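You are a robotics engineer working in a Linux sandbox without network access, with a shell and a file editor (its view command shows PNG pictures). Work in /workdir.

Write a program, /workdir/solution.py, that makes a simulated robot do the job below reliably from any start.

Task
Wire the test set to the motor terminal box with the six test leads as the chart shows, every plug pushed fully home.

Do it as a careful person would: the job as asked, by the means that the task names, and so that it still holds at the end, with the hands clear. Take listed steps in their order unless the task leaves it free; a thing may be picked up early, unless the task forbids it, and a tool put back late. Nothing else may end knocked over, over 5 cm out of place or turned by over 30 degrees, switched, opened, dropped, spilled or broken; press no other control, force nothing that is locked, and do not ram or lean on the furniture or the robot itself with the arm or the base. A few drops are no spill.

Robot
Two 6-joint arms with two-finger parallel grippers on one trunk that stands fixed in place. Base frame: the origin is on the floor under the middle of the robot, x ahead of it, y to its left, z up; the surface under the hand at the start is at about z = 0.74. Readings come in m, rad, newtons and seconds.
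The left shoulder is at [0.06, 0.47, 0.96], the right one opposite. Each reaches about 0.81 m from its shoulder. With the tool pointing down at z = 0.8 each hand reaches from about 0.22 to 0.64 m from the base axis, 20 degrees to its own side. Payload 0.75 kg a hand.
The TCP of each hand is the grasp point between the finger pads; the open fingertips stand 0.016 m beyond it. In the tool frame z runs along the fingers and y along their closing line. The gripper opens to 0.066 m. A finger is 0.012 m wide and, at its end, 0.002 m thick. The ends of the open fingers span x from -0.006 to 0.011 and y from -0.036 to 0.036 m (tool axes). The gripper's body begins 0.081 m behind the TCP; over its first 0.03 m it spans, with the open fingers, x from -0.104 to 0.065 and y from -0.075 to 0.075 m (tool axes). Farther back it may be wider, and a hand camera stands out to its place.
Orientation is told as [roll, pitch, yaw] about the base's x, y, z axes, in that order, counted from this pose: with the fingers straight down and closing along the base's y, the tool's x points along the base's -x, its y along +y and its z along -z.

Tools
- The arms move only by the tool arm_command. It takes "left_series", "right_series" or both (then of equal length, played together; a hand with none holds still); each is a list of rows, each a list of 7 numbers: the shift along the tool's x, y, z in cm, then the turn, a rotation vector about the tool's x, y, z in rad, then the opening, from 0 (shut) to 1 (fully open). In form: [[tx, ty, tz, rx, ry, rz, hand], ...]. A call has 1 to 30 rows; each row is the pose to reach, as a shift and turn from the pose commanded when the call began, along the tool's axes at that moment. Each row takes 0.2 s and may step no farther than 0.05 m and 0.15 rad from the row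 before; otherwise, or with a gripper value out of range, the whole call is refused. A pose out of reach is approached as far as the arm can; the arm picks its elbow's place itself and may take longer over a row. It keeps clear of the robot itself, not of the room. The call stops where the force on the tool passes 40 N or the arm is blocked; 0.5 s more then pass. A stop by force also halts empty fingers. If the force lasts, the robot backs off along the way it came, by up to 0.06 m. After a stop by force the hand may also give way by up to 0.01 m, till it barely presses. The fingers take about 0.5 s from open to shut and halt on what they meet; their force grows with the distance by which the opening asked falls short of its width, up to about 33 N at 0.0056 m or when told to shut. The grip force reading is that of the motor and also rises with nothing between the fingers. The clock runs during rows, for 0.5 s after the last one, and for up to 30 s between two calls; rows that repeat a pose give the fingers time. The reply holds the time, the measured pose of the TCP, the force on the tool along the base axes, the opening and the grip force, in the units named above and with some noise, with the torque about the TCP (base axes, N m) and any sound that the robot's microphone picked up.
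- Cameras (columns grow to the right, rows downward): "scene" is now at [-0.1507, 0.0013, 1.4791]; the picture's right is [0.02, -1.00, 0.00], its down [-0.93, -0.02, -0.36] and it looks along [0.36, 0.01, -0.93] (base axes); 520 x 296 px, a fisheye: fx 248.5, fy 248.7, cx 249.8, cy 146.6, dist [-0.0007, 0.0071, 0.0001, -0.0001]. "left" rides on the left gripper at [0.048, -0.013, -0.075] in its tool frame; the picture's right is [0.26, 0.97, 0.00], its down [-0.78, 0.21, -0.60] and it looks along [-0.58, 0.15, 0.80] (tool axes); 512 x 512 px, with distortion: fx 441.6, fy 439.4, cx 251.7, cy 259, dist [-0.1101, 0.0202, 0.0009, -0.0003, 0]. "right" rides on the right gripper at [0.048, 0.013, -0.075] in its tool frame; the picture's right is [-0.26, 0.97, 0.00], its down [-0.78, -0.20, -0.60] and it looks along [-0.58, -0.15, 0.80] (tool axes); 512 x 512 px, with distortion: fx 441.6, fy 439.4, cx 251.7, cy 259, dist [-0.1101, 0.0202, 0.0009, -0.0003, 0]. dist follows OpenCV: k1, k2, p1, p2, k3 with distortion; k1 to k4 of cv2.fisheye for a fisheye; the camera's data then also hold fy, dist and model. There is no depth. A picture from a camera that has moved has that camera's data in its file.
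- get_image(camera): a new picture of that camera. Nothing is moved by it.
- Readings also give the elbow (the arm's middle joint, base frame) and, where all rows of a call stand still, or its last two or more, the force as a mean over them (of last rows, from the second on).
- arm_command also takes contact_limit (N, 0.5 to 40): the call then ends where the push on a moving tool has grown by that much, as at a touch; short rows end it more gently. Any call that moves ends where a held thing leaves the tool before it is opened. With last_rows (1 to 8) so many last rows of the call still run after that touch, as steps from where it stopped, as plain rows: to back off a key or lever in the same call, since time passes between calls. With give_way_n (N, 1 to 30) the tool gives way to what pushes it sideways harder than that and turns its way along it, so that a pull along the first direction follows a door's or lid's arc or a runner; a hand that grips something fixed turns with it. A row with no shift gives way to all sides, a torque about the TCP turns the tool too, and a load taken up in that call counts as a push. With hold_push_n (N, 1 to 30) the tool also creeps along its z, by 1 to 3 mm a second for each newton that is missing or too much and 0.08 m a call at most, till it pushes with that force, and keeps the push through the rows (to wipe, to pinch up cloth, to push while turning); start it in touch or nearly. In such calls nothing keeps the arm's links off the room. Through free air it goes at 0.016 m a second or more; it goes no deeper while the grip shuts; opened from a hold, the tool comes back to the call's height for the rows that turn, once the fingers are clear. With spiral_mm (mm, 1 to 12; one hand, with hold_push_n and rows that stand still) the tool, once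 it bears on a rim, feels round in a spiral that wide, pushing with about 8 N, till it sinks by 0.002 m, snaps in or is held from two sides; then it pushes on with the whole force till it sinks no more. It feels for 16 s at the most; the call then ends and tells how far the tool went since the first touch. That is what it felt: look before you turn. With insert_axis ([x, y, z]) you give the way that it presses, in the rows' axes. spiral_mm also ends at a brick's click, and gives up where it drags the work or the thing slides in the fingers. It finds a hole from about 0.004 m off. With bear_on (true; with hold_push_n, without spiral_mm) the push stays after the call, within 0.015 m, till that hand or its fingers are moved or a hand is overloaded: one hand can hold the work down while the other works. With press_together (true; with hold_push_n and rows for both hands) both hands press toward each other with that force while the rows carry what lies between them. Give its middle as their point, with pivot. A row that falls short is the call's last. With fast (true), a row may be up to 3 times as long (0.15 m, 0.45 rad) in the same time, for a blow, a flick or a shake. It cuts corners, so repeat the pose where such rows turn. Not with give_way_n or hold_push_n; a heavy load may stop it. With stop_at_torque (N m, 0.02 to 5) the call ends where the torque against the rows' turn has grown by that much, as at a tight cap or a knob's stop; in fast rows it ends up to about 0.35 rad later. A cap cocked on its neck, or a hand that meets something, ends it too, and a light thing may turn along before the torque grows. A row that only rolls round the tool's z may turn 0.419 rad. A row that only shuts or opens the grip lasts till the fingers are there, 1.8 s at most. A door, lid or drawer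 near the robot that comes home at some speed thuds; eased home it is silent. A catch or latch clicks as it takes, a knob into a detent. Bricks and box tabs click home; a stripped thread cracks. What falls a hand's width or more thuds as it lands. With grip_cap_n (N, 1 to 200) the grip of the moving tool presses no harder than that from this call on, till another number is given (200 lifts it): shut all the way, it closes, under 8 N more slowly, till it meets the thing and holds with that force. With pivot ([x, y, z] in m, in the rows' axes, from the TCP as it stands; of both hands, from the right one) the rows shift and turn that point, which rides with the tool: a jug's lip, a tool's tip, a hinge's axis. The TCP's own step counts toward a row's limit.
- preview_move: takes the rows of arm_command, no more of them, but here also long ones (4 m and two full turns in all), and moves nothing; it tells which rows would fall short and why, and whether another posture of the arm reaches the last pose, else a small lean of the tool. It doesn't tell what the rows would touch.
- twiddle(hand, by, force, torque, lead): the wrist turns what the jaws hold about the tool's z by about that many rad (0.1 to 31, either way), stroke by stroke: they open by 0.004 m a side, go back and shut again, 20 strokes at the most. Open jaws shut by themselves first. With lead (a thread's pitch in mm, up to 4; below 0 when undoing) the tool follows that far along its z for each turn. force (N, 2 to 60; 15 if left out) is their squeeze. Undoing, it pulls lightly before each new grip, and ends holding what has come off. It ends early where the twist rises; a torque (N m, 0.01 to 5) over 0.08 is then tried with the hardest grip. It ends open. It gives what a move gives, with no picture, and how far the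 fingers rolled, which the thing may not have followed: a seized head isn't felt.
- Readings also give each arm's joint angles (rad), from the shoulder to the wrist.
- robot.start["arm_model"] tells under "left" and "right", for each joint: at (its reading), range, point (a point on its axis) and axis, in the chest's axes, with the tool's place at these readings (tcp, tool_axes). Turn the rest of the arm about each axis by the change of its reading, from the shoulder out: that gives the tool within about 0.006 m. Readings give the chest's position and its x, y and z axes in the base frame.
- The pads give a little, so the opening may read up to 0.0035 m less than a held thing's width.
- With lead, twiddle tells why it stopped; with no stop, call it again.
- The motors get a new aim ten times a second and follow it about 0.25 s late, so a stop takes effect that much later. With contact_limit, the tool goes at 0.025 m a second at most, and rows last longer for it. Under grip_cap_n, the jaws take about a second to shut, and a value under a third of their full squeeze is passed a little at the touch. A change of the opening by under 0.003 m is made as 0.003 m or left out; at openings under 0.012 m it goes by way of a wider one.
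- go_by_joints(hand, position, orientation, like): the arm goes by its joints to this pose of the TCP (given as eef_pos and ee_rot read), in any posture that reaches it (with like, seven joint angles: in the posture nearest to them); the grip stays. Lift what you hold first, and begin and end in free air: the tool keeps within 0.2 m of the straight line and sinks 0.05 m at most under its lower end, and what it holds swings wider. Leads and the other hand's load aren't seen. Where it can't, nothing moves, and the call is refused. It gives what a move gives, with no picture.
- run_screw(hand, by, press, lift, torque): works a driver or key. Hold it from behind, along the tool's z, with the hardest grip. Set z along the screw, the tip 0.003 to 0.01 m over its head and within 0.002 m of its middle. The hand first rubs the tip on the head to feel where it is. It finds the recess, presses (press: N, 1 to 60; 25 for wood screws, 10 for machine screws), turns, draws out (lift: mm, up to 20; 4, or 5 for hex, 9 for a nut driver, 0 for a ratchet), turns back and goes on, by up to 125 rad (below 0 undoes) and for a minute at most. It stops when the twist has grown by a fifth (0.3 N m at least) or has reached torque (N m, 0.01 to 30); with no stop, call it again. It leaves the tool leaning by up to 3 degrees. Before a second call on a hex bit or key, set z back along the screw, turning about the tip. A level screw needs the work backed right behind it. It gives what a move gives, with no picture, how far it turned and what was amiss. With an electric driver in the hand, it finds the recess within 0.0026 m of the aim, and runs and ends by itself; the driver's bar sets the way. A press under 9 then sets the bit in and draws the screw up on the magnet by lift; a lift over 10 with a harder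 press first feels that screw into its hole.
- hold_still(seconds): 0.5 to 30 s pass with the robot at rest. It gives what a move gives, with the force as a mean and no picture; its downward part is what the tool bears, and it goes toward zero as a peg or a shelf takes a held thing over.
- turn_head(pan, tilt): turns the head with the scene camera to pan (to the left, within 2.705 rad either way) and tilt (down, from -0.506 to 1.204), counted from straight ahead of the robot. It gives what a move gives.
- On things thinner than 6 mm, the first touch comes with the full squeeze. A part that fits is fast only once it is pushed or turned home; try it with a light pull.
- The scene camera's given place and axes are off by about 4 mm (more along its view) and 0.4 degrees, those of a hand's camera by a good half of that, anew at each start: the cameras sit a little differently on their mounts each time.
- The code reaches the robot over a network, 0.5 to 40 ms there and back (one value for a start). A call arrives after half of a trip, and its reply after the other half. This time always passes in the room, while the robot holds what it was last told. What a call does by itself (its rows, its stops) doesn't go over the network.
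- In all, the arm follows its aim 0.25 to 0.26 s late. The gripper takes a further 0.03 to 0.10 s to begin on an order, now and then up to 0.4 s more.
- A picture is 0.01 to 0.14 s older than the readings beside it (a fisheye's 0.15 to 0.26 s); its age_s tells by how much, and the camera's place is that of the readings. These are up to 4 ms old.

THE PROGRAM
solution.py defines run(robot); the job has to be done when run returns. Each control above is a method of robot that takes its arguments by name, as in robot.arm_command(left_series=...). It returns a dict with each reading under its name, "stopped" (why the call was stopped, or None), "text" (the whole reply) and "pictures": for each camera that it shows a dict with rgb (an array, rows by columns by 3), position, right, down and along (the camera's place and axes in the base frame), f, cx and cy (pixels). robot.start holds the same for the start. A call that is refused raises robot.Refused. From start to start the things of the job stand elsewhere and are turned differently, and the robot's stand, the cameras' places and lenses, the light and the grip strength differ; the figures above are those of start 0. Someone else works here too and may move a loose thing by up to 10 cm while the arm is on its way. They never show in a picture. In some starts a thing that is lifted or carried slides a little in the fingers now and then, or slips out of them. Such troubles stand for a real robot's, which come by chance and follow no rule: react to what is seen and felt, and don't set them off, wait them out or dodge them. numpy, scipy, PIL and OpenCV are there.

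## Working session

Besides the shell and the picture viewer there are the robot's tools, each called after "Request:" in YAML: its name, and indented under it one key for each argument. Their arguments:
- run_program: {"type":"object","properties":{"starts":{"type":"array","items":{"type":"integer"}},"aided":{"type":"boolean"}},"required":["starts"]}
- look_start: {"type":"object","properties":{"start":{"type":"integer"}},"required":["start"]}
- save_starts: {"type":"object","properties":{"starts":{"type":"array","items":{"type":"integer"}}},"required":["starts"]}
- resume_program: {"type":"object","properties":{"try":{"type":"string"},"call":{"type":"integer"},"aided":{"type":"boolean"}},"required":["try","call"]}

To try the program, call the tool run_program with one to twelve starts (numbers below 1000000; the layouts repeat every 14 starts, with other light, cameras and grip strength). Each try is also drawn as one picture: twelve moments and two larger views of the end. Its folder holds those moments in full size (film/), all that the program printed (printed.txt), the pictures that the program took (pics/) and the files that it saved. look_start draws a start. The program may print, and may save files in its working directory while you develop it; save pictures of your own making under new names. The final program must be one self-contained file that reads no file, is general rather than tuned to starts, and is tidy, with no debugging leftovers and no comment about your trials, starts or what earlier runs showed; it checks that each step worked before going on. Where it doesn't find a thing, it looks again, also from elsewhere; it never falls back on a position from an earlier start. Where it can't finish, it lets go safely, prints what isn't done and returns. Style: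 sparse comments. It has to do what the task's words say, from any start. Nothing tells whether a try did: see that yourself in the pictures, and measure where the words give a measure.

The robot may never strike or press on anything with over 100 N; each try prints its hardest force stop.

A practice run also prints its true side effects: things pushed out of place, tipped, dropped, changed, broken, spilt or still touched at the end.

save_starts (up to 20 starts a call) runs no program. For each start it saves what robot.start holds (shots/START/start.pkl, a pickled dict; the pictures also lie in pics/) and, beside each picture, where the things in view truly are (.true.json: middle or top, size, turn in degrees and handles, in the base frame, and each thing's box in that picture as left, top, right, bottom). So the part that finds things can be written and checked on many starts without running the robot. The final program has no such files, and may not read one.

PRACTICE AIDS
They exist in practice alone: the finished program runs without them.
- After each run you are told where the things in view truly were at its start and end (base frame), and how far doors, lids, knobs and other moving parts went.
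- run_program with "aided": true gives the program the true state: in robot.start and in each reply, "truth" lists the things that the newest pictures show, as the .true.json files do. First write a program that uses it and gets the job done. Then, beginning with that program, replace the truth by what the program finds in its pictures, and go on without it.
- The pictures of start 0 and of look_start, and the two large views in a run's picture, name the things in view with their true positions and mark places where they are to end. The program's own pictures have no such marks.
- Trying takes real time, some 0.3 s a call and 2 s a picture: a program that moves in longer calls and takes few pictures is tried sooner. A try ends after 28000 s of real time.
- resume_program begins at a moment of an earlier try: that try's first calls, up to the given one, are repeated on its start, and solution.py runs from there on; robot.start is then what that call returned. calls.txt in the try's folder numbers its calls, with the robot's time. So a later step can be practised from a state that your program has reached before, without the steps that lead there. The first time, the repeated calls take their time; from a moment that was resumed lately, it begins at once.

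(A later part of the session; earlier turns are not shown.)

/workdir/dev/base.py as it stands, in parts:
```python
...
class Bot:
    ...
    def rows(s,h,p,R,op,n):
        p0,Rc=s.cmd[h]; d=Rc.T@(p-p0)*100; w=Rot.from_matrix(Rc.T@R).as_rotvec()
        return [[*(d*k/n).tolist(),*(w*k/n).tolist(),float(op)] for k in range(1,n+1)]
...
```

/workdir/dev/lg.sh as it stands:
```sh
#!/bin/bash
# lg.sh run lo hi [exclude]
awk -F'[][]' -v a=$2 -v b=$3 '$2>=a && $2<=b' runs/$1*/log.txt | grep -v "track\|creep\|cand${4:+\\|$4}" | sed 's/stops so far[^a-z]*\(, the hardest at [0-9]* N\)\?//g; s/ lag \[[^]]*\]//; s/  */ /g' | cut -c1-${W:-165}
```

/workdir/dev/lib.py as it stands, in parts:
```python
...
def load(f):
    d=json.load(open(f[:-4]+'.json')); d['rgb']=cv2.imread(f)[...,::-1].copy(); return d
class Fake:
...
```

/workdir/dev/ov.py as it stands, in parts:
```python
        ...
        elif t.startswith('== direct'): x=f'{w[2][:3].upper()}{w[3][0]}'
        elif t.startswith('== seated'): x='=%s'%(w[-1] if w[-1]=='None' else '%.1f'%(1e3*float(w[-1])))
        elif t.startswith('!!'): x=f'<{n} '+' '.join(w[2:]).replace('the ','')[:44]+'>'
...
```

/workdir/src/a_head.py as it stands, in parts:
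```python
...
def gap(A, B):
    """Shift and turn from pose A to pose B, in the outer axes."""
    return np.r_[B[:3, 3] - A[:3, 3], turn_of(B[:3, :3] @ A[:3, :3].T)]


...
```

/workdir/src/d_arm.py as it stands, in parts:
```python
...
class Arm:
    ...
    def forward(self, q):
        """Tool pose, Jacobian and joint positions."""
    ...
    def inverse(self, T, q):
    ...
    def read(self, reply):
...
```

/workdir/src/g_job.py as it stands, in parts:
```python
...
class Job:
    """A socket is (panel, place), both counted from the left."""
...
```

Request:
run_program:
  starts: [6,7,8,9,10,11,12,13,28,29,31,33]

```text
start 6: the program ran to its end; ended at 770 s after 626 calls; force stops 0; side effects: none; picture: runs/014_start6/film.png
truly, at the start (base frame, m): blue test lead middle [0.345, 0.373, 0.743]; blue plug middle [0.486, 0.377, 0.746], turned -102.0 degrees; blue plug middle [0.471, 0.311, 0.746], turned -102.0 degrees; white test lead middle [0.329, 0.166, 0.743]; white plug middle [0.435, 0.25, 0.746], turned -64.0 degrees; white plug middle [0.465, 0.189, 0.746], turned -65.0 degrees; red test lead middle [0.357, 0.066, 0.743]; red plug middle [0.48, 0.137, 0.746], turned -75.0 degrees; red plug middle [0.498, 0.071, 0.746], turned -74.0 degrees; black test lead middle [0.302, 0.036, 0.744]; black plug middle [0.436, 0.008, 0.747], turned -110.0 degrees; black plug middle [0.406, -0.053, 0.746], turned -117.0 degrees; yellow test lead middle [0.294, -0.282, 0.743]; yellow plug middle [0.379, -0.169, 0.746], turned -51.0 degrees; yellow plug middle [0.422, -0.222, 0.746], turned -51.0 degrees; green test lead middle [0.402, -0.343, 0.743]
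truly, at the end (base frame, m): blue test lead middle [0.345, 0.373, 0.743]; blue plug middle [0.486, 0.377, 0.746], turned -102.0 degrees; blue plug middle [0.471, 0.311, 0.746], turned -102.0 degrees; white test lead middle [0.424, -0.075, 0.774]; red test lead middle [0.419, 0.076, 0.767]; red plug middle [0.527, 0.23, 0.795], turned -89.0 degrees; black test lead middle [0.41, -0.074, 0.764]; black plug middle [0.527, -0.192, 0.795], turned -90.0 degrees; yellow test lead middle [0.404, 0.077, 0.766]; green test lead middle [0.349, -0.14, 0.757]; green plug middle [0.328, 0.002, 0.746], turned -23.0 degrees
Not done: the red lead is not fully home at both ends.
Not done: the yellow lead is not fully home at both ends.
Not done: the blue lead is not fully home at both ends.
Not done: the green lead is not fully home at both ends.
Not done: the white lead is not fully home at both ends.
Not done: the black lead is not fully home at both ends.

start 7: the program ran to its end; ended at 1059 s after 890 calls; force stops 0; side effects: none; picture: runs/014_start7/film.png
truly, at the start (base frame, m): blue test lead middle [0.437, 0.295, 0.744]; blue plug middle [0.56, 0.351, 0.746], turned -71.0 degrees; blue plug middle [0.582, 0.286, 0.746], turned -71.0 degrees; white test lead middle [0.379, 0.271, 0.743]; white plug middle [0.512, 0.239, 0.746], turned -118.0 degrees; white plug middle [0.48, 0.178, 0.746], turned -118.0 degrees; red test lead middle [0.352, -0.011, 0.742]; red plug middle [0.464, 0.046, 0.746], turned -60.0 degrees; red plug middle [0.498, -0.013, 0.746], turned -60.0 degrees; black test lead middle [0.285, -0.136, 0.745]; black plug middle [0.408, -0.075, 0.746], turned -78.0 degrees; black plug middle [0.422, -0.141, 0.746],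 turned -79.0 degrees; yellow test lead middle [0.275, -0.196, 0.743]; yellow plug middle [0.411, -0.23, 0.746], turned -113.0 degrees; yellow plug middle [0.38, -0.292, 0.746], turned -119.0 degrees; green test lead middle [0.446, -0.43, 0.743]
truly, at the end (base frame, m): blue test lead middle [0.418, -0.046, 0.773]; blue plug middle [0.527, 0.104, 0.795], turned -90.0 degrees; white test lead middle [0.424, -0.125, 0.77]; white plug middle [0.526, 0.028, 0.795], turned -90.0 degrees; white plug middle [0.527, -0.28, 0.795], turned -90.0 degrees; red test lead middle [0.421, 0.033, 0.765]; black test lead middle [0.409, -0.124, 0.764]; black plug middle [0.526, -0.01, 0.795], turned -90.0 degrees; yellow test lead middle [0.405, 0.027, 0.765]; yellow plug middle [0.527, 0.142, 0.795], turned -90.0 degrees; yellow plug middle [0.527, -0.09, 0.795], turned -90.0 degrees; green test lead middle [0.422, -0.05, 0.791]; green plug middle [0.527, 0.066, 0.795], turned 90.0 degrees

start 8: the program ran to its end; ended at 769 s after 671 calls; force stops 0; side effects: none; picture: runs/014_start8/film.png
truly, at the start (base frame, m): blue test lead middle [0.327, 0.303, 0.743]; blue plug middle [0.463, 0.342, 0.746], turned -88.0 degrees; blue plug middle [0.466, 0.274, 0.746], turned -88.0 degrees; white test lead middle [0.314, 0.045, 0.743]; white plug middle [0.446, 0.083, 0.746], turned -88.0 degrees; white plug middle [0.448, 0.015, 0.746], turned -88.0 degrees; red test lead middle [0.346, 0.01, 0.743]; red plug middle [0.482, 0.049, 0.746], turned -89.0 degrees; black test lead middle [0.31, -0.113, 0.743]; black plug middle [0.445, -0.095, 0.746], turned -97.0 degrees; black plug middle [0.437, -0.162, 0.746], turned -97.0 degrees; yellow test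 lead middle [0.263, -0.321, 0.743]; yellow plug middle [0.361, -0.221, 0.746], turned -58.0 degrees; yellow plug middle [0.389, -0.266, 0.746], turned -51.0 degrees; green test lead middle [0.381, -0.379, 0.743]
truly, at the end (base frame, m): blue test lead middle [0.418, -0.05, 0.771]; blue plug middle [0.526, 0.104, 0.795], turned -90.0 degrees; blue plug middle [0.527, -0.204, 0.795], turned -90.0 degrees; white test lead middle [0.426, -0.126, 0.768]; white plug middle [0.527, 0.028, 0.795], turned -90.0 degrees; red test lead middle [0.42, 0.027, 0.765]; black test lead middle [0.409, -0.125, 0.766]; black plug middle [0.527, -0.01, 0.795], turned -90.0 degrees; yellow test lead middle [0.404, 0.024, 0.766]; yellow plug middle [0.527, -0.09, 0.795], turned -90.0 degrees; green test lead middle [0.408, -0.052, 0.769]; green plug middle [0.527, 0.066, 0.795], turned -90.0 degrees; green plug middle [0.526, -0.166, 0.795], turned -90.0 degrees

start 9: the program ran to its end; ended at 1246 s after 1001 calls; force stops 0; side effects: none; picture: runs/014_start9/film.png
truly, at the start (base frame, m): blue test lead middle [0.296, 0.216, 0.743]; blue plug middle [0.401, 0.298, 0.746], turned -73.0 degrees; blue plug middle [0.445, 0.234, 0.747], turned -67.0 degrees; white test lead middle [0.347, 0.195, 0.744]; white plug middle [0.48, 0.162, 0.746], turned -120.0 degrees; white plug middle [0.448, 0.102, 0.746], turned -117.0 degrees; red test lead middle [0.387, 0.039, 0.743]; red plug middle [0.515, -0.02, 0.746], turned -129.0 degrees; red plug middle [0.473, -0.073, 0.746], turned -129.0 degrees; black test lead middle [0.279, -0.092, 0.744]; black plug middle [0.411, -0.13, 0.746], turned -120.0 degrees; black plug middle [0.376, -0.189, 0.746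], turned -120.0 degrees; yellow test lead middle [0.327, -0.153, 0.743]; yellow plug middle [0.464, -0.189, 0.746], turned -118.0 degrees; yellow plug middle [0.431, -0.249, 0.746], turned -118.0 degrees; green test lead middle [0.364, -0.313, 0.743]
truly, at the end (base frame, m): blue test lead middle [0.438, -0.106, 0.777]; blue plug middle [0.527, 0.054, 0.795], turned 90.0 degrees; blue plug middle [0.527, -0.254, 0.795], turned 83.0 degrees; white test lead middle [0.426, -0.173, 0.769]; white plug middle [0.526, -0.022, 0.795], turned -90.0 degrees; white plug middle [0.527, -0.33, 0.795], turned -90.0 degrees; red test lead middle [0.421, -0.024, 0.764]; red plug middle [0.527, -0.178, 0.795], turned -90.0 degrees; black test lead middle [0.428, -0.14, 0.762]; black plug middle [0.527, -0.06, 0.795], turned -90.0 degrees; black plug middle [0.527, -0.292, 0.795], turned -90.0 degrees; yellow test lead middle [0.436, -0.038, 0.776]; yellow plug middle [0.527, 0.092, 0.795], turned 59.0 degrees; yellow plug middle [0.527, -0.14, 0.795], turned 90.0 degrees; green test lead middle [0.409, -0.098, 0.772]; green plug middle [0.526, 0.016, 0.795], turned -90.0 degrees

start 10: the program ran to its end; ended at 1124 s after 919 calls; force stops 0; side effects: none; picture: runs/014_start10/film.png
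truly, at the start (base frame, m): blue test lead middle [0.459, 0.425, 0.743]; blue plug middle [0.599, 0.444, 0.746], turned -69.0 degrees; white test lead middle [0.345, 0.288, 0.743]; white plug middle [0.48, 0.308, 0.746], turned -96.0 degrees; white plug middle [0.473, 0.241, 0.746], turned -96.0 degrees; red test lead middle [0.36, 0.155, 0.743]; red plug middle [0.499, 0.181, 0.746], turned -93.0 degrees; red plug middle [0.495, 0.113, 0.746], turned -93.0 degrees; black test lead middle [0.358, 0.013, 0.743]; black plug middle [0.495, 0.018, 0.746], turned -102.0 degrees; black plug middle [0.481, -0.049, 0.746], turned -104.0 degrees; yellow test lead middle [0.36, -0.095, 0.743]; yellow plug middle [0.495, -0.136, 0.746], turned -121.0 degrees; yellow plug middle [0.46, -0.194, 0.746], turned -121.0 degrees; green test lead middle [0.369, -0.388, 0.743]; green plug middle [0.488, -0.32, 0.746], turned -75.0 degrees
truly, at the end (base frame, m): blue test lead middle [0.429, 0.043, 0.79]; blue plug middle [0.527, -0.104, 0.795], turned 164.0 degrees; white test lead middle [0.427, -0.013, 0.774]; white plug middle [0.527, 0.128, 0.795], turned -90.0 degrees; white plug middle [0.527, -0.18, 0.795], turned -91.0 degrees; red test lead middle [0.425, 0.125, 0.761]; red plug middle [0.527, -0.028, 0.795], turned -90.0 degrees; black test lead middle [0.409, -0.025, 0.763]; black plug middle [0.526, 0.09, 0.795], turned -90.0 degrees; black plug middle [0.527, -0.142, 0.795], turned -90.0 degrees; yellow test lead middle [0.425, 0.085, 0.771]; yellow plug middle [0.527, 0.01, 0.795], turned -90.0 degrees; green test lead middle [0.409, 0.048, 0.766]; green plug middle [0.527, 0.166, 0.795], turned -90.0 degrees; green plug middle [0.527, -0.066, 0.795], turned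 -90.0 degrees

start 11: the program ran to its end; ended at 602 s after 474 calls; force stops 1, the hardest at 40 N; side effects: none; picture: runs/014_start11/film.png
truly, at the start (base frame, m): blue test lead middle [0.284, 0.259, 0.743]; blue plug middle [0.416, 0.311, 0.746], turned -83.0 degrees; blue plug middle [0.424, 0.243, 0.746], turned -83.0 degrees; white test lead middle [0.477, 0.355, 0.743]; white plug middle [0.604, 0.303, 0.746], turned -126.0 degrees; white plug middle [0.563, 0.249, 0.746], turned -126.0 degrees; red test lead middle [0.311, 0.003, 0.743]; red plug middle [0.441, 0.062, 0.746], turned -80.0 degrees; red plug middle [0.45, -0.004, 0.746], turned -82.0 degrees; black test lead middle [0.317, -0.095, 0.745]; black plug middle [0.45, -0.112, 0.746], turned -115.0 degrees; black plug middle [0.415, -0.205, 0.746], turned -132.0 degrees; yellow test lead middle [0.349, -0.18, 0.743]; yellow plug middle [0.489, -0.161, 0.746], turned -103.0 degrees; yellow plug middle [0.48, -0.228, 0.746], turned -94.0 degrees; green test lead middle [0.428, -0.376, 0.743]
truly, at the end (base frame, m): blue test lead middle [0.344, 0.136, 0.755]; blue plug middle [0.526, 0.104, 0.795], turned -90.0 degrees; blue plug middle [0.331, 0.002, 0.746], turned -148.0 degrees; white test lead middle [0.477, 0.355, 0.743]; white plug middle [0.563, 0.249, 0.746], turned -126.0 degrees; red test lead middle [0.419, 0.027, 0.765]; red plug middle [0.527, -0.128, 0.795], turned -90.0 degrees; black test lead middle [0.415, -0.103, 0.766]; black plug middle [0.526, -0.01, 0.795], turned -90.0 degrees; black plug middle [0.527, -0.242, 0.795], turned -91.0 degrees; yellow test lead middle [0.427, -0.01, 0.771]; yellow plug middle [0.526, -0.09, 0.795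], turned -90.0 degrees; green test lead middle [0.428, -0.376, 0.743]; green plug middle [0.559, -0.414, 0.746], turned -121.0 degrees; green plug middle [0.524, -0.473, 0.746], turned -121.0 degrees
Not done: the red lead is not fully home at both ends.
Not done: the yellow lead is not fully home at both ends.
Not done: the blue lead is not fully home at both ends.
Not done: the green lead is not fully home at both ends.
Not done: the white lead is not fully home at both ends.
Not done: the black lead is not fully home at both ends.

start 12: the program ran to its end; ended at 1237 s after 1081 calls; force stops 1, the hardest at 40 N; side effects: none; picture: runs/014_start12/film.png
truly, at the start (base frame, m): blue test lead middle [0.385, 0.406, 0.743]; blue plug middle [0.521, 0.366, 0.746], turned -121.0 degrees; blue plug middle [0.486, 0.307, 0.746], turned -121.0 degrees; white test lead middle [0.303, 0.147, 0.743]; white plug middle [0.396, 0.248, 0.746], turned -57.0 degrees; white plug middle [0.433, 0.191, 0.746], turned -57.0 degrees; red test lead middle [0.337, 0.006, 0.743]; red plug middle [0.463, 0.069, 0.746], turned -77.0 degrees; red plug middle [0.478, 0.003, 0.746], turned -77.0 degrees; black test lead middle [0.348, -0.154, 0.743]; black plug middle [0.456, -0.07, 0.746], turned -66.0 degrees; black plug middle [0.482, -0.133, 0.746], turned -67.0 degrees; yellow test lead middle [0.289, -0.258, 0.743]; yellow plug middle [0.415, -0.215, 0.746], turned -84.0 degrees; yellow plug middle [0.436, -0.273, 0.746], turned -85.0 degrees; green test lead middle [0.39, -0.43, 0.743]
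truly, at the end (base frame, m): blue test lead middle [0.417, 0.003, 0.772]; white test lead middle [0.428, -0.076, 0.772]; white plug middle [0.527, 0.078, 0.795], turned 90.0 degrees; red test lead middle [0.42, 0.076, 0.766]; red plug middle [0.527, -0.078, 0.795], turned -90.0 degrees; black test lead middle [0.411, -0.08, 0.761]; yellow test lead middle [0.404, 0.074, 0.767]; yellow plug middle [0.527, -0.04, 0.795], turned -90.0 degrees; green test lead middle [0.409, -0.007, 0.77]; green plug middle [0.527, -0.116, 0.795], turned -90.0 degrees

start 13: the program ran to its end; ended at 1504 s after 1404 calls; force stops 0; side effects: none; picture: runs/014_start13/film.png
truly, at the start (base frame, m): blue test lead middle [0.362, 0.439, 0.743]; blue plug middle [0.493, 0.491, 0.746], turned -82.0 degrees; blue plug middle [0.502, 0.423, 0.746], turned -82.0 degrees; white test lead middle [0.372, 0.287, 0.747]; white plug middle [0.499, 0.332, 0.746], turned -83.0 degrees; white plug middle [0.508, 0.265, 0.746], turned -83.0 degrees; red test lead middle [0.29, 0.233, 0.743]; red plug middle [0.431, 0.242, 0.746], turned -100.0 degrees; red plug middle [0.419, 0.175, 0.746], turned -100.0 degrees; black test lead middle [0.277, -0.015, 0.744]; black plug middle [0.38, 0.073, 0.746], turned -63.0 degrees; black plug middle [0.411, 0.014, 0.746], turned -66.0 degrees; yellow test lead middle [0.278, -0.07, 0.744]; yellow plug middle [0.417, -0.053, 0.746], turned -93.0 degrees; yellow plug middle [0.411, -0.12, 0.746], turned -104.0 degrees; green test lead middle [0.359, -0.13, 0.743]
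truly, at the end (base frame, m): blue test lead middle [0.416, 0.098, 0.777]; blue plug middle [0.527, -0.054, 0.795], turned -90.0 degrees; white test lead middle [0.428, 0.02, 0.778]; red test lead middle [0.417, 0.179, 0.773]; red plug middle [0.527, 0.022, 0.795], turned -91.0 degrees; black test lead middle [0.41, 0.025, 0.764]; black plug middle [0.527, 0.14, 0.795], turned -90.0 degrees; black plug middle [0.527, -0.092, 0.795], turned -90.0 degrees; yellow test lead middle [0.405, 0.178, 0.766]; yellow plug middle [0.527, 0.06, 0.795], turned -90.0 degrees; green test lead middle [0.408, 0.095, 0.768]; green plug middle [0.527, -0.016, 0.795], turned -90.0 degrees
Not done: the white lead is not fully home at both ends.

start 28: the program ran to its end; ended at 1080 s after 899 calls; force stops 0; side effects: none; picture: runs/014_start28/film.png
truly, at the start (base frame, m): blue test lead middle [0.419, 0.464, 0.743]; blue plug middle [0.51, 0.356, 0.746], turned -126.0 degrees; white test lead middle [0.389, 0.308, 0.743]; white plug middle [0.515, 0.254, 0.746], turned -128.0 degrees; white plug middle [0.474, 0.2, 0.746], turned -127.0 degrees; red test lead middle [0.358, 0.106, 0.743]; red plug middle [0.498, 0.088, 0.746], turned -111.0 degrees; black test lead middle [0.294, -0.044, 0.743]; black plug middle [0.43, -0.025, 0.746], turned -96.0 degrees; black plug middle [0.423, -0.092, 0.746], turned -96.0 degrees; yellow test lead middle [0.36, -0.27, 0.743]; yellow plug middle [0.468, -0.179, 0.746], turned -64.0 degrees; yellow plug middle [0.498, -0.24, 0.746], turned -64.0 degrees; green test lead middle [0.387, -0.379, 0.743]; green plug middle [0.524, -0.371, 0.746], turned -72.0 degrees
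truly, at the end (base frame, m): blue test lead middle [0.422, 0.0, 0.774]; white test lead middle [0.424, -0.074, 0.774]; white plug middle [0.527, 0.078, 0.795], turned -90.0 degrees; red test lead middle [0.42, 0.076, 0.766]; red plug middle [0.527, -0.078, 0.795], turned -90.0 degrees; black test lead middle [0.41, -0.074, 0.764]; black plug middle [0.527, -0.192, 0.795], turned -90.0 degrees; yellow test lead middle [0.404, 0.08, 0.766]; yellow plug middle [0.526, -0.04, 0.795], turned -90.0 degrees; green test lead middle [0.413, -0.015, 0.77]; green plug middle [0.527, 0.116, 0.795], turned -90.0 degrees; green plug middle [0.527, -0.116, 0.795], turned -90.0 degrees

start 29: the program ran to its end; ended at 1034 s after 872 calls; force stops 0; side effects: none; picture: runs/014_start29/film.png
truly, at the start (base frame, m): blue test lead middle [0.357, 0.414, 0.743]; blue plug middle [0.495, 0.383, 0.746], turned -116.0 degrees; blue plug middle [0.464, 0.322, 0.746], turned -117.0 degrees; white test lead middle [0.302, 0.255, 0.743]; white plug middle [0.438, 0.27, 0.746], turned -98.0 degrees; white plug middle [0.428, 0.202, 0.746], turned -98.0 degrees; red test lead middle [0.3, 0.006, 0.743]; red plug middle [0.411, 0.094, 0.746], turned -65.0 degrees; red plug middle [0.439, 0.032, 0.746], turned -66.0 degrees; black test lead middle [0.355, -0.119, 0.743]; black plug middle [0.479, -0.058, 0.746], turned -79.0 degrees; black plug middle [0.49, -0.125, 0.746], turned -75.0 degrees; yellow test lead middle [0.307, -0.173, 0.744]; yellow plug middle [0.44, -0.196, 0.747], turned -107.0 degrees; yellow plug middle [0.421, -0.266, 0.746], turned -118.0 degrees; green test lead middle [0.443, -0.352, 0.743]
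truly, at the end (base frame, m): blue test lead middle [0.417, 0.0, 0.774]; blue plug middle [0.527, -0.154, 0.795], turned -90.0 degrees; white test lead middle [0.424, -0.076, 0.773]; white plug middle [0.527, 0.078, 0.795], turned -90.0 degrees; red test lead middle [0.419, 0.077, 0.766]; red plug middle [0.526, -0.078, 0.795], turned -90.0 degrees; black test lead middle [0.41, -0.075, 0.765]; black plug middle [0.527, 0.04, 0.795], turned -90.0 degrees; black plug middle [0.527, -0.192, 0.795], turned -90.0 degrees; yellow test lead middle [0.404, 0.074, 0.767]; yellow plug middle [0.527, -0.04, 0.795], turned -90.0 degrees; green test lead middle [0.409, -0.007, 0.771]; green plug middle [0.527, 0.116, 0.795], turned -91.0 degrees; green plug middle [0.527, -0.116, 0.795], turned -90.0 degrees

start 31: the program ran to its end; ended at 1176 s after 1004 calls; force stops 3, the hardest at 40 N; side effects: none; picture: runs/014_start31/film.png
truly, at the start (base frame, m): blue test lead middle [0.412, 0.282, 0.743]; blue plug middle [0.548, 0.32, 0.746], turned -89.0 degrees; blue plug middle [0.55, 0.252, 0.746], turned -89.0 degrees; white test lead middle [0.347, 0.123, 0.743]; white plug middle [0.457, 0.199, 0.746], turned -73.0 degrees; white plug middle [0.484, 0.137, 0.746], turned -71.0 degrees; red test lead middle [0.342, 0.082, 0.744]; red plug middle [0.483, 0.093, 0.747], turned -93.0 degrees; red plug middle [0.471, 0.027, 0.746], turned -100.0 degrees; black test lead middle [0.311, -0.066, 0.743]; black plug middle [0.442, -0.104, 0.746], turned -120.0 degrees; black plug middle [0.408, -0.163, 0.746], turned -121.0 degrees; yellow test lead middle [0.361, -0.151, 0.743]; yellow plug middle [0.497, -0.19, 0.746], turned -120.0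 degrees; yellow plug middle [0.463, -0.249, 0.746], turned -120.0 degrees; green test lead middle [0.298, -0.445, 0.743]
truly, at the end (base frame, m): blue test lead middle [0.42, -0.047, 0.769]; blue plug middle [0.527, 0.104, 0.795], turned -90.0 degrees; blue plug middle [0.526, -0.204, 0.795], turned -90.0 degrees; white test lead middle [0.442, -0.119, 0.774]; white plug middle [0.527, 0.028, 0.795], turned -90.0 degrees; red test lead middle [0.437, 0.014, 0.772]; black test lead middle [0.446, -0.098, 0.779]; black plug middle [0.527, -0.01, 0.795], turned -90.0 degrees; black plug middle [0.527, -0.242, 0.795], turned -90.0 degrees; yellow test lead middle [0.442, 0.017, 0.771]; yellow plug middle [0.527, -0.09, 0.795], turned -90.0 degrees; green test lead middle [0.409, -0.05, 0.768]; green plug middle [0.527, 0.066, 0.795], turned -91.0 degrees; green plug middle [0.527, -0.166, 0.795], turned -90.0 degrees

start 33: the program ran to its end; ended at 1287 s after 1170 calls; force stops 0; side effects: none; picture: runs/014_start33/film.png
truly, at the start (base frame, m): blue test lead middle [0.345, 0.311, 0.743]; blue plug middle [0.482, 0.276, 0.746], turned -90.0 degrees; white test lead middle [0.359, 0.119, 0.743]; white plug middle [0.477, 0.188, 0.746], turned -74.0 degrees; white plug middle [0.496, 0.122, 0.746], turned -74.0 degrees; red test lead middle [0.323, -0.032, 0.743]; red plug middle [0.444, 0.041, 0.746], turned -73.0 degrees; red plug middle [0.464, -0.024, 0.746], turned -73.0 degrees; black test lead middle [0.313, -0.153, 0.743]; black plug middle [0.442, -0.1, 0.746], turned -84.0 degrees; black plug middle [0.445, -0.165, 0.747], turned -81.0 degrees; yellow test lead middle [0.352, -0.201, 0.743]; yellow plug middle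 [0.492, -0.21, 0.746], turned -106.0 degrees; yellow plug middle [0.473, -0.273, 0.746], turned -114.0 degrees; green test lead middle [0.332, -0.355, 0.743]; green plug middle [0.468, -0.338, 0.746], turned -97.0 degrees
truly, at the end (base frame, m): blue test lead middle [0.421, -0.049, 0.767]; blue plug middle [0.527, 0.104, 0.795], turned -90.0 degrees; white test lead middle [0.446, -0.109, 0.772]; white plug middle [0.527, 0.028, 0.795], turned 91.0 degrees; red test lead middle [0.432, 0.015, 0.762]; black test lead middle [0.45, -0.093, 0.778]; black plug middle [0.527, -0.01, 0.795], turned -90.0 degrees; yellow test lead middle [0.436, -0.001, 0.788]; yellow plug middle [0.527, 0.142, 0.795], turned -129.0 degrees; yellow plug middle [0.526, -0.09, 0.795], turned -90.0 degrees; green test lead middle [0.409, -0.051, 0.768]; green plug middle [0.526, 0.066, 0.795], turned -90.0 degrees; green plug middle [0.527, -0.166, 0.795], turned -89.0 degrees
```

```bash
cd /workdir && sed -i "s/elif t.startswith('== seated'): x='=%s'%(w\[-1\] if w\[-1\]=='None' else '%.1f'%(1e3\*float(w\[-1\])))/elif t.startswith('== seated'): x=('=' if w[-2]=='True' else '~')+(w[-1] if w[-1]=='None' else '%.1f'%(1e3*float(w[-1])))/" dev/ov.py && python dev/ov.py 014 | sed 's/ c1[67]\.[0-9]*\( \|$\)/ /g; s/ c1[67]\.[0-9]*\( \|$\)/ /g' | grep -v '^$'; tail -qn1 runs/014_start*/log.txt | cut -c1-100
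```

```text
6 : redL BLAl =15.5 BLAr =17.1 REDl =17.1 redL REDr =17.1 whiL yelR YELr =17.5 YELl =17.1 greR whiL WHIl =15.9 WHIr =18.7 greR greR GREr =17.3 GREl <624 no clear way to [0.46 0.11 0.82]> <625 a green plug was not found> <625 a blue plug was not found> <625 left hand cannot reach [ 0.3 -0.05 0.88]>++++++++ HOME0 <625 a green plug was not found> <625 a blue plug was not found> <625 left hand cannot reach [ 0.3 -0.05 0.88]>++++++++ HOME0 <625 a green plug was not found> <625 a blue plug was not found> <625 left hand cannot reach [ 0.3 -0.05 0.88]>++++++++ HOME0 <625 a green plug was not found> <625 a blue plug was not found> <625 left hand cannot reach [ 0.3 -0.05 0.88]>++++++++ HOME0
7 : whiL REDl =17.4 REDr =16.8 yelR BLAr =16.3 BLAr =16.3 whiL whiL WHIl =15.8 WHIr =17.4 yelR YELr =17.6 YELl =17.4 bluL bluL BLUl =16.8 BLUr =17.6 greR greR greR GREr =17.8 GREr STOP@759 ~14.0 STOP@771 ~15.4 STOP@783 ~15.5 STOP@795 ~15.7 c15.1/15.2/15.2 =16.7 c14.9/16.3/16. c17.3 HOME11 c16.7 c15.6/16.8/16. c17.3 HOME12
8 : blaR REDl =17.6 REDr =17.5 WHIl =16.4 WHIr =18.8 BLAr =17.2 BLAr =17.2 yelR YELr =16.9 YELl =17.8 bluL BLUl =16.4 BLUr =17.0 greR GREr =16.8 GREr =17.0 c16.2/16.2/16.2 c16.7 c16.2/16.3/16.3 HOME12
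9 : yelR whiL whiL blaR REDl =17.9 REDr =17.6 greR BLAr =16.5 BLAr =16.9 whiL YELr =17.6 yelR yelR YELl =17.9 greR greR whiL WHIl STOP@587 ~13.1 STOP@599 ~13.5 STOP@611 ~13.5 STOP@623 ~12.9 WHIr =19.0 greR GREr =17.9 GREr STOP@772 =16.8 bluR <801 blue plug is not where it was> bluL BLUl =17.6 BLUr =17.4 c16.7 c12.2/16.4/12.5 =16.8 c17.2 HOME11 c16.9 c15.8/19.1/15.8 c17.1 HOME12
10 : redL yelR BLAl =15.8 BLAr =16.2 whiL REDl =17.3 REDl =16.6 whiL yelR YELr =16.6 YELl ~15.9 =17.6 whiL WHIl =17.5 whiL WHIr =17.1 greR greR GREr =17.9 greR GREl =16.4 bluL bluL bluL BLUl =17.3 bluL BLUr =17.2 c16.5 c16./16.1/16.1 c17.2 c16.1/16.1/16.2 HOME12
11 : yelR blaR REDl =16.2 REDr =17.7 yelR BLAr STOP@235 =16.1 BLAr =16.7 yelR YELr =17.3 YELl =16.5 bluL BLUl =15.8 BLUr <472 no clear way to [ 0.45 -0.2 0.82]> <473 a blue plug was not found> <473 a white plug was not found> <473 a green plug was not found> <473 right hand cannot reach [0.29 0.06 0.88]>++++++ HOME0 <473 a green plug was not found> <473 a blue plug was not found> <473 a white plug was not found> <473 right hand cannot reach [0.29 0.06 0.88]>++++++ HOME0 <473 a green plug was not found> <473 a blue plug was not found> <473 a white plug was not found> <473 right hand cannot reach [0.29 0.06 0.88]>++++++ HOME0 <473 a green plug was not found> <473 a blue plug was not found> <473 a white plug was not found> <473 right hand cannot reach [0.29 0.06 0.88]>++++++ HOME0
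12 : BLAr STOP@86 ~13.8 STOP@98 ~15.3 STOP@110 ~15.6 STOP@122 ~15.7 BLAr =17.4 whiL REDl =17.0 redR REDr =17.0 whiL WHIl ~None c <366 white plug is not in its socket> WHIl STOP@409 ~None c <423 white plug is not in its socket> whiL WHIl STOP@484 ~3.7 =16.7 WHIr =16.2 yelR YELr =17.2 YELl =17.3 bluL bluL BLUl ~13.8 =17.0 bluL BLUr =16.5 greR greR greR GREr =17.4 greR GREl =17.4 c17.2 c15.5/16./15.8 =15.1 STOP@1030 =17.3 c18.2 c17.2 HOME11 c17.2 c18.1 c18.6 c17.1 HOME12
13 : yelR BLAl <80 black plug sits askew in fingers> BLAl <100 fingers did not close on black plug alone> BLAr =17.5 BLAl =17.4 whiL whiL yelL YELr =17.1 YELl =17.8 whiL REDl =16.0 REDl =18.0 greR GREr STOP@512 ~12.7 =17.1 GREl =15.8 whiL WHIl ~17.4 ~17.1 ~17.2 ~17.0 whiL WHIr =17.6 bluL bluL BLUl =17.5 BLUl STOP@901 =17.3 c15.6/15.8/15.8 c15.8/16./16. ~16.9 ~17.1 ~17.1 ~16.9 c17.4 HOME11 c15.6/15.8/15.8 c15.8/16./15.9 ~16.9 ~17.3 ~17.2 ~17.1 c17.3 HOME11 c15.6/15.8/15.8 c15.9/16.1/16.1 ~17.2 ~17.3 ~16.7 ~16.8 c17.5 HOME11 c15.7/15.8/15.8 c15.9/16./16. ~16.8 ~16.8 ~17.5 ~17.1 c17.5 HOME11
28 : redL yelR BLAl =16.6 BLAr =17.2 whiL whiL REDl =17.2 redL REDr =17.4 whiL yelR YELr =17.3 YELl =17.3 whiL WHIl STOP@514 ~13.2 =16.3 WHIr =16.9 greR greR GREr =17.2 GREl =16.9 bluL bluL bluL BLUl =17.6 bluL BLUr =18.2 c17.2 c17. c16.8 HOME12
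29 : whiL blaR REDl =17.0 redL redL REDr =17.1 yelR BLAl =16.3 BLAr =17.7 whiL WHIl =17.7 WHIr =18.4 yelR YELr =17.1 YELl =17.3 bluL BLUl =17.4 bluL BLUr =17.2 greR greR GREr =17.5 greR GREl =16.9 c17. c18.3 c16./16.3/16.3 c16.8 HOME12
31 : blaR REDl =17.7 redL REDr =17.2 yelR BLAr =17.3 BLAr =16.8 whiL WHIl STOP@348 ~None c <362 white plug is not in its socket> WHIr <407 white plug sits askew in fingers> WHIr STOP@459 =17.1 whiL WHIr =18.4 yelR STOP@544 <544 right hand met something> STOP@550 yelR YELl =17.2 YELr =17.6 bluL bluL BLUl =17.3 BLUr ~16.0 =16.0 greR greR GREr =17.1 greR GREl =17.6 c17.4 c17. c16./16./16.1 HOME12
33 : whiL blaR REDl ~14.3 ~15.0 =16.7 REDr =18.0 yelR yelR BLAr =17.4 BLAr =17.2 whiL WHIl STOP@427 ~15.2 STOP@441 ~14.5 STOP@455 ~14.9 STOP@469 ~15.5 WHIr =17.6 yelR YELr =15.9 YELl =17.2 bluL BLUl =17.1 bluL BLUr =18.0 greR GREr ~13.5 ~13.5 ~13.5 ~13.5 GREr <906 right hand met something> greR GREl STOP@973 =16.4 c16.4 c14.8/15.1/15.5 =15.5 c16./16./16.2 c13.4/13.4/13.3 =17.1 c15.7/15.8/15.8 HOME10 c16.2/16.4/16.5 c15.1/15.3/15.6 STOP@1097 =16.3 c16./16.2/16.2 c16.4 c15.8/15.9/15.8 HOME11 c16.4 c14.2/17./16.6 c16./16.1/16.3 c16.4 c15.7/15.8/15.9 HOME12
[919] == time 1931 {'arm_command': 1438, 'turn_head': 1, 'get_image': 270}
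[474] == time 1122 {'arm_command': 762, 'turn_head': 1, 'get_image': 167}
[1081] == time 2159 {'arm_command': 1565, 'turn_head': 1, 'get_image': 333}
[1404] == time 2576 {'arm_command': 1910, 'turn_head': 1, 'get_image': 418}
[899] == time 1837 {'arm_command': 1351, 'turn_head': 2, 'get_image': 269}
[872] == time 1780 {'arm_command': 1278, 'turn_head': 1, 'get_image': 275}
[1004] == time 2333 {'arm_command': 1785, 'turn_head': 2, 'get_image': 303}
[1170] == time 2290 {'arm_command': 1712, 'turn_head': 1, 'get_image': 362}
[626] == time 1374 {'arm_command': 974, 'turn_head': 1, 'get_image': 200}
[890] == time 1758 {'arm_command': 1266, 'turn_head': 2, 'get_image': 276}
[671] == time 1409 {'arm_command': 1000, 'turn_head': 1, 'get_image': 225}
[1001] == time 2341 {'arm_command': 1799, 'turn_head': 1, 'get_image': 302}
```

```bash
cd /workdir && sed -i 's/grep -v "track/grep -v "held\\|track/' dev/lg.sh; dev/lg.sh 014_start6 612 626 | head -24; dev/lg.sh 014_start11 466 474 | head -12; grep -n "heard" runs/014_start13/log.txt | sed 's/mv.*op/op/' | cut -c1-80 | head -20
```

```text
[612] mv right [ 249.1 -399.9 1049.1] q [0.5, -0.76, 2.28, -0.09, 1.3, 0.51] F [-1.1 0.6 -4. ] op 0.0657 
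[613] mv left [324.2 -16.2 793.2] q [1.21, 1.13, 0.64, -0.39, 1.62, 2.12] F [ 0.6 -2.4 2.1] op 0.0243 
[614] refit [1. 0.9 1. ] [1. 1. 1.] 0.9842
[614] hover [334.6 -4.1 745.8] 49.76 0.000911
[615] mv left [330.6 -5.2 768.2] q [1.2, 1.12, 0.74, -0.4, 1.53, 2.11] F [ 2.5 -7.8 -0.5] op 0.0243 
[616] refit [1. 0.9 1. ] [1. 1. 1.] 0.9887
[616] hover [336.1 -5.1 748.4] 49.78 0.001796
[617] mv left [330.5 -11.8 773.1] q [1.2, 1.14, 0.7, -0.41, 1.54, 2.1] F [-5.7 14.2 2.3] op 0.0243 
[618] refit [1. 0.9 1. ] [1. 1. 1.] 0.9888
[618] hover [336.3 -5.7 748.3] 49.9 0.0006917
[619] mv left [335.2 -8.7 760.8] q [1.2, 1.15, 0.73, -0.41, 1.51, 2.11] F [ 2.1 -10.2 9. ] op 0.0244 
[619] landed [ 1. -0.5 1. ]
[620] mv left [335.2 -8.7 760.8] q [1.2, 1.15, 0.73, -0.41, 1.51, 2.11] F [-2.9 5.9 10.8] op 0.0246 
[620] landed [ 1. -0.4 1. ]
[621] mv left [334.9 -8.8 760.9] q [1.2, 1.15, 0.72, -0.41, 1.51, 2.11] F [-3.7 8.6 1.3] op 0.0243 
[622] mv left [334.8 -8.9 761. ] q [1.2, 1.15, 0.72, -0.41, 1.51, 2.11] F [-4.3 10.6 1.1] op 0.0118 
[623] mv left [321.7 -24.8 802.4] q [1.22, 1.16, 0.56, -0.4, 1.66, 2.08] F [-4.2 12.6 0.6] op 0.0118 
[624] !! setback no clear way to [0.46 0.11 0.82]
[625] mv left [318.8 -25.3 798.7] q [1.22, 1.16, 0.57, -0.4, 1.65, 2.08] F [0.31 0.34 0.65] op 0.0238 
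[625] !! setback a green plug was not found
[625] !! setback a blue plug was not found
[625] !! setback the left hand cannot reach [ 0.3 -0.05 0.88]
[625] !! setback the left hand cannot reach [ 0.3 -0.05 0.88]
[625] !! setback the left hand cannot reach [ 0.3 -0.05 0.88]
[466] refit [1. 1. 1.] [1. 1. 1.] 0.9983
[466] hover [331.7 13.7 748.1] -44.68 0.0002918
[467] mv right [330.1 18.3 760. ] q [1.21, 1.17, 0.68, -0.43, 1.48, 2.1] F [1.6 8.1 5.8] op 0.0241 
[467] landed [0.7 2.2 0.5]
[468] mv right [330.2 18.2 760. ] q [1.21, 1.17, 0.69, -0.44, 1.48, 2.1] F [1.1 7.3 8.4] op 0.0244 
[468] landed [0.8 2.2 0.5]
[469] mv right [330. 18.3 760. ] q [1.21, 1.17, 0.69, -0.44, 1.47, 2.1] F [2.7 9.2 1.4] op 0.0244 
[470] mv right [330.2 18.3 760.2] q [1.21, 1.17, 0.69, -0.44, 1.47, 2.1] F [0.7 1.4 0.1] op 0.0118 
[471] mv right [317. 28.9 799.4] q [1.24, 1.16, 0.57, -0.42, 1.62, 2.08] F [-1.4 -4.9 -2.9] op 0.0118 
[472] !! setback no clear way to [ 0.45 -0.2 0.82]
[473] mv right [317.3 30.3 798.3] q [1.24, 1.17, 0.56, -0.42, 1.62, 2.08] F [-0.6 -2.5 -2.5] op 0.0238 
[473] !! setback a blue plug was not found
406:[142]   op 0.0119  heard: snap
500:[187]   op 0.0119  heard: snap
749:[296]   op 0.0119  heard: snap
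840:[341]   op 0.0136  heard: snap
958:[402]   op 0.0119  heard: snap
1047:[445]   op 0.0119  heard: snap
1194:[524]   ops so far: 1
1306:[567]   ops so far: 1
1675:[765]   ops so far: 1
1833:[856]   ops so far: 1
1927:[901]   opped in row 3 (left hand): the arm was blocked; the commanded pose
```

```bash
cd /workdir && W=230 dev/lg.sh 014_start7 738 775 seat | sed 's/ q \[[^]]*\]//'; W=230 dev/lg.sh 014_start7 745 745
```

```text
[738] tip [-44.3 -1.3 10.4] [-5.6 -9.6 1.9] True
[739] mv right [471.7 64.5 805.2] F [-4.9 -7.2 2. ] op 0.0124 
[740] tip [-25.2 0.1 0.8] [-4.9 -7.2 2. ] True
[741] mv right [478.5 64.6 806.1] F [ -6.8 -10.9 2.4] op 0.0124 
[742] tip [-18.6 0.9 1. ] [ -6.8 -10.9 2.4] True
[743] mv right [486.7 65. 805.2] F [ -7.7 -11.4 2.3] op 0.0124 
[744] tip [-10.3 0.7 0.3] [ -7.7 -11.4 2.3] True
[745] mv right [491.8 64.5 805.3] F [ -7.5 -11.6 2.2] op 0.0124 
[746] tip [-5.4 0.6 0.2] [ -7.5 -11.6 2.2] True
[747] mv right [495.9 63.7 804.6] F [ -7.8 -11.3 2.2] op 0.0124 
[748] tip [-1.1 0. -0.4] [ -7.8 -11.3 2.2] True
[749] mv right [498.4 63.7 805.3] F [-5. -5.2 1.6] op 0.0124 
[750] tip [ 1.6 -0.3 0.6] [-5. -5.2 1.6] True
[751] mv right [501.4 64.2 804.9] F [ -8.8 -11.4 2.7] op 0.0124 
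[752] tip [4.1 0.2 0.4] [ -8.8 -11.4 2.7] True
[753] mv right [503.6 64.7 805.1] F [-14. -12.1 1.4] op 0.0124 
[754] push 7 6.7 [-14. -12.1 1.4]
[755] mv right [508.3 64.1 806. ] F [-18.6 -11.5 1.4] op 0.0122 
[756] push 13 11.16 [-18.6 -11.5 1.4]
[757] mv right [509.2 64.5 805.7] F [-25.4 -13.8 1.4] op 0.0122 
[758] push 18 12.29 [-25.4 -13.8 1.4]
[759] mv right [509.9 64.3 806.6] F [-25.5 -9.9 0.7] op 0.0119 stopped in row 4 (right hand): the arm was blocked; the commanded pose is now the measured one stopped in row 4 (right hand): t
[760] push 22 12.91 [-25.5 -9.9 0.7]
[761] mv right [509.7 64.9 806.1] F [ -8.6 -13. -0.8] op 0.0119 
[762] mv right [508.9 64.1 805.6] F [-5.9 -9. 0.2] op 0.024 
[764] mv right [509. 64.6 805.7] F [-2.3 -2.5 0.3] op 0.0122 
[765] mv right [509.4 65.7 805.2] F [-20.1 -17.6 5.1] op 0.0119 
[766] push 7 14.41 [-20.1 -17.6 5.1]
[767] mv right [509.3 65.8 805.5] F [-29.4 -22.2 5.5] op 0.0119 
[768] push 13 14.53 [-29.4 -22.2 5.5]
[769] mv right [509.4 66. 805.8] F [-31.4 -20.8 5.1] op 0.0119 
[770] push 18 14.61 [-31.4 -20.8 5.1]
[771] mv right [510.7 65.6 807.1] F [-32.4 -19.5 3.1] op 0.0119 stopped in row 4 (right hand): the arm was blocked; the commanded pose is now the measured one stopped in row 4 (right hand): 
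[772] push 22 16.27 [-32.4 -19.5 3.1]
[773] mv right [510.7 66. 806.3] F [ -8.8 -13. 0.4] op 0.0119 
[774] mv right [511.2 65.6 806.6] F [-2.6 -4.5 0.6] op 0.024 
[745] mv right [491.8 64.5 805.3] q [0.99, 1.03, 0.9, -0.58, 0.65, 1.49] F [ -7.5 -11.6 2.2] op 0.0124 
```

```bash
cd /workdir && cat > dev/t30.py <<'E'
exec(open('/workdir/dev/lib.py').read())
import re,sys
J=Job(Fake(0)); rows=[]
for d in sorted(glob.glob('runs/014_start*')):
    ev=pickle.load(open(d+'/ev.pkl','rb')); log=open(d+'/log.txt').read()
    mv={e['n']:e for e in ev if e['kind']=='move'}
    for m in re.finditer(r'\[(\d+)\] push (\d+) ([\d.]+)',log):
        n=int(m.group(1))-1; e=mv[n]; a=J.arms[e['arm']=='right']
        line=re.search(r'\[%d\] +mv.*'%n,log).group(0); lag=np.array(re.search(r'lag \[([^\]]*)\]',line).group(1).split(),float)
        qa=a.inverse(e['aim'],e['q'])[0]
        rows.append((d[9:],n,e['arm'][0],int(m.group(2)),float(m.group(3)),e['stopped'],lag,(qa-e['q']),e['force'],e['q'],gap(a.forward(e['q'])[0],e['aim'])[3:]))
ok=[r for r in rows if not r[5]]; bad=[r for r in rows if r[5]]
print(len(ok),len(bad))
print('ok lag',np.percentile([np.linalg.norm(r[6]) for r in ok],[50,90,99,100]),'rot',np.percentile([np.linalg.norm(r[10]) for r in ok],[50,90,99,100]))
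print('ok dq max',np.abs([r[7] for r in ok]).max(0))
for r in bad: print(*r[:5],r[5][-70:][:0],'blocked' in r[5],r[6].round(),np.linalg.norm(r[6]).round(),r[7].round(3),r[8].round(),np.linalg.norm(r[10]).round(3))
E
python dev/t30.py | cut -c1-190; grep -h "blocked" runs/014_start7/log.txt | head -1 | sed 's/.*op 0/op 0/'
```

```text
875 28
ok lag [50.331  77.747  89.6157 97.0959] rot [0.0858 0.1259 0.1435 0.1523]
ok dq max [0.1313 0.05   0.0697 0.0573 0.0365 0.0344]
start11 235 r 22 15.98  False [ 66. -49.  32.] 88.0 [-0.121 -0.021 -0.04  -0.029 -0.014 -0.011] [3. 2. 0.] 0.122
start12 86 r 22 12.95  True [ 78. -58.  34.] 103.0 [-0.136 -0.027 -0.031 -0.034 -0.015 -0.004] [-30. -14.   1.] 0.142
start12 98 r 22 15.47  True [ 78. -59.  35.] 104.0 [-0.136 -0.031 -0.023 -0.04  -0.022 -0.001] [-31. -16.  -0.] 0.145
start12 110 r 22 15.44  True [ 79. -59.  35.] 105.0 [-0.136 -0.027 -0.034 -0.036 -0.014 -0.01 ] [-26.  -8.  -1.] 0.142
start12 122 r 22 15.51  True [ 79. -60.  35.] 105.0 [-0.135 -0.031 -0.025 -0.041 -0.023 -0.008] [-32. -15.   0.] 0.145
start12 409 l 31 8.005  True [71. 52. 36.] 95.0 [-0.143 -0.027 -0.045 -0.049 -0.018 -0.009] [-35.  11.   1.] 0.135
start12 484 l 28 12.42  False [67. 49. 34.] 90.0 [-0.125 -0.02  -0.054 -0.041 -0.025 -0.005] [-37.  13.   0.] 0.143
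start12 1030 l 28 18.51  True [70. 56. 37.] 97.0 [-0.13  -0.03  -0.037 -0.047 -0.02  -0.01 ] [-35.  14.   1.] 0.136
start13 512 r 25 12.48  True [ 72. -54.  35.] 97.0 [-0.133 -0.024 -0.043 -0.043 -0.015  0.002] [-26.  -7.  -1.] 0.143
start13 901 l 25 16.17  True [82. 64. 36.] 111.0 [-0.146 -0.027 -0.038 -0.023 -0.013 -0.015] [ 7. -9.  2.] 0.149
start28 514 l 31 9.669  True [72. 56. 37.] 98.0 [-0.144 -0.024 -0.052 -0.047 -0.012 -0.011] [-1.  3. -0.] 0.139
start31 348 l 25 5.89  False [73. 52. 33.] 96.0 [-0.131 -0.02  -0.041 -0.054 -0.03  -0.006] [-36.  16.   3.] 0.14
start31 459 r 34 17.46  False [ 49. -23.  42.] 68.0 [-0.074 -0.038 -0.065 -0.036 -0.046 -0.001] [-40.  -4.  -4.] 0.155
start33 427 l 28 13.95  True [78. 62. 36.] 106.0 [-0.149 -0.025 -0.042 -0.044 -0.019 -0.016] [ 5. -8.  3.] 0.143
start33 441 l 25 15.47  True [70. 54. 33.] 94.0 [-0.13  -0.028 -0.03  -0.05  -0.021 -0.002] [-26.   2.   3.] 0.134
start33 455 l 25 14.46  True [71. 54. 34.] 96.0 [-0.133 -0.025 -0.036 -0.044 -0.022 -0.013] [-25.  -0.   3.] 0.13
start33 469 l 25 15.36  True [70. 54. 34.] 95.0 [-0.131 -0.028 -0.031 -0.046 -0.024 -0.01 ] [-30.   6.   3.] 0.13
start33 973 l 28 15.77  True [69. 57. 35.] 96.0 [-0.137 -0.025 -0.044 -0.045 -0.009 -0.007] [-31.   7.  -2.] 0.137
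start33 1097 l 28 15.84  True [76. 63. 36.] 105.0 [-0.144 -0.028 -0.039 -0.045 -0.012  0.004] [ 4. -6.  2.] 0.155
start7 759 r 22 12.91  True [ 80. -58.  33.] 105.0 [-0.136 -0.012 -0.053 -0.036  0.003 -0.004] [-25. -10.   1.] 0.144
start7 771 r 22 16.27  True [ 80. -59.  32.] 104.0 [-0.136 -0.022 -0.03  -0.042 -0.018  0.007] [-32. -19.   3.] 0.146
start7 783 r 22 15.86  True [ 80. -60.  33.] 105.0 [-0.135 -0.014 -0.047 -0.047 -0.004  0.003] [-31. -17.   3.] 0.149
start7 795 r 22 15.82  True [ 80. -60.  33.] 105.0 [-0.135 -0.015 -0.044 -0.047 -0.006  0.003] [-30. -15.   5.] 0.149
start9 587 l 25 13.19  True [83. 65. 33.] 111.0 [-0.153 -0.022 -0.04  -0.029 -0.012 -0.01 ] [ 5. -8.  3.] 0.153
start9 599 l 22 13.65  True [76. 58. 31.] 100.0 [-0.136 -0.024 -0.032 -0.028 -0.019 -0.012] [-32.  14.   3.] 0.137
start9 611 l 22 13.63  True [76. 58. 32.] 101.0 [-0.135 -0.018 -0.045 -0.034 -0.009 -0.004] [-30.  11.   0.] 0.144
start9 623 l 22 13.57  True [77. 59. 32.] 102.0 [-0.135 -0.024 -0.033 -0.038 -0.023 -0.005] [-32.  13.   0.] 0.148
start9 772 r 25 16.27  True [ 76. -59.  34.] 102.0 [-0.136 -0.03  -0.028 -0.033 -0.023 -0.003] [-31. -11.  -0.] 0.148
op 0.0119 stopped in row 4 (right hand): the arm was blocked; the commanded pose is now the measured one stops so far: 1 stopped in row 4 (right hand): the arm was blocked; the commanded pose is now the measured one
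```

```bash
cd /workdir && cat >> dev/t30.py <<'E'
print('----')
X=[]
for r in rows:
    a=J.arms[r[2]=='r']; Jm=a.forward(r[9])[1]; X.append((abs(r[7][0]),abs((Jm[:3].T@r[8])[0]),bool(r[5]),np.linalg.norm(r[6])))
X=np.array(X,float)
for lo in np.arange(0.02,0.15,0.01):
    k=(X[:,0]>=lo)&(X[:,0]<lo+0.01)&(X[:,1]>2)
    if k.any(): print(round(lo,2),k.sum(),int(X[k,2].sum()),X[k,0].mean().round(3),np.percentile(X[k,1],[10,50,90]).round(1))
for r in sorted(ok,key=lambda r:-np.linalg.norm(r[6]))[:14]: print(*r[:5],r[6].round(),np.linalg.norm(r[6]).round(),r[7].round(3),r[8].round(),np.linalg.norm(r[10]).round(3))
E
python dev/t30.py | sed -n '/----/,$p' | cut -c1-190; grep -n "hold_push\|insert_axis\|spiral" -r dev/*.py runs/*/solution.py | cut -c1-170 | head
```

```text
----
0.02 2 0 0.026 [2.2 2.3 2.5]
0.03 40 0 0.037 [2.1 2.3 2.8]
0.04 85 0 0.045 [2.3 2.7 3.3]
0.05 101 0 0.055 [3.  3.6 4. ]
0.06 106 0 0.066 [3.7 4.3 4.9]
0.07 98 1 0.075 [4.5 5.  5.7]
0.08 90 0 0.085 [5.2 5.8 6.5]
0.09 74 0 0.095 [5.8 6.7 7.3]
0.1 61 0 0.105 [6.7 7.4 7.9]
0.11 45 0 0.114 [7.2 7.9 8.8]
0.12 14 1 0.124 [8.1 8.7 9.1]
0.13 21 19 0.134 [ 8.7  9.3 10.4]
0.14 1 1 0.143 [9.3 9.3 9.3]
start13 899 l 22 14.13 [73. 55. 34.] 97.0 [-0.125 -0.024 -0.038 -0.036 -0.007 -0.001] [-28.  11.  -1.] 0.136
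start9 585 l 22 12.69 [73. 55. 31.] 96.0 [-0.131 -0.023 -0.032 -0.035 -0.017 -0.003] [-31.  13.   2.] 0.136
start10 266 l 22 16.25 [71. 54. 32.] 94.0 [-0.126 -0.023 -0.035 -0.032 -0.01  -0.004] [-24.   7.  -1.] 0.131
start33 1095 l 25 15.64 [68. 54. 33.] 94.0 [-0.128 -0.023 -0.042 -0.043 -0.006  0.003] [-30.   9.   1.] 0.139
start33 425 l 25 13.7 [69. 53. 33.] 93.0 [-0.128 -0.022 -0.041 -0.047 -0.01  -0.008] [-24.   2.  -1.] 0.13
start13 445 l 25 17.21 [68. 52. 35.] 92.0 [-0.125 -0.027 -0.038 -0.043 -0.02  -0.002] [-30.  10.  -0.] 0.136
start28 512 l 28 9.519 [66. 50. 34.] 90.0 [-0.131 -0.023 -0.049 -0.042 -0.008 -0.014] [-33.   9.   1.] 0.126
start12 351 l 28 10.73 [68. 49. 33.] 90.0 [-0.127 -0.02  -0.049 -0.048 -0.028 -0.007] [-37.  13.   2.] 0.139
start9 770 r 22 14.14 [ 68. -50.  32.] 90.0 [-0.116 -0.025 -0.031 -0.041 -0.019  0.008] [-29. -11.  -0.] 0.136
start8 626 r 18 16.82 [ 68. -49.  31.] 90.0 [-0.114 -0.022 -0.033 -0.026 -0.009 -0.008] [-24. -12.   1.] 0.12
start7 769 r 18 14.61 [ 68. -47.  31.] 89.0 [-0.115 -0.022 -0.028 -0.033 -0.018  0.   ] [-31. -21.   5.] 0.122
start33 867 r 34 14.53 [ 62. -45.  45.] 89.0 [-0.121 -0.038 -0.062 -0.045 -0.024 -0.013] [-39.  -8.  -1.] 0.148
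start31 226 r 22 16.95 [ 65. -49.  34.] 88.0 [-0.118 -0.024 -0.04  -0.034 -0.004 -0.004] [-23.  -4.  -1.] 0.127
start7 793 r 18 15.8 [ 68. -48.  31.] 88.0 [-0.112 -0.012 -0.051 -0.032  0.005 -0.004] [-26. -13.   4.] 0.125
runs/005_start0/solution.py:869:    arm.send([arm.aim]*10,hold_push_n=20,spiral_mm=4,insert_axis=axis.tolist())
```

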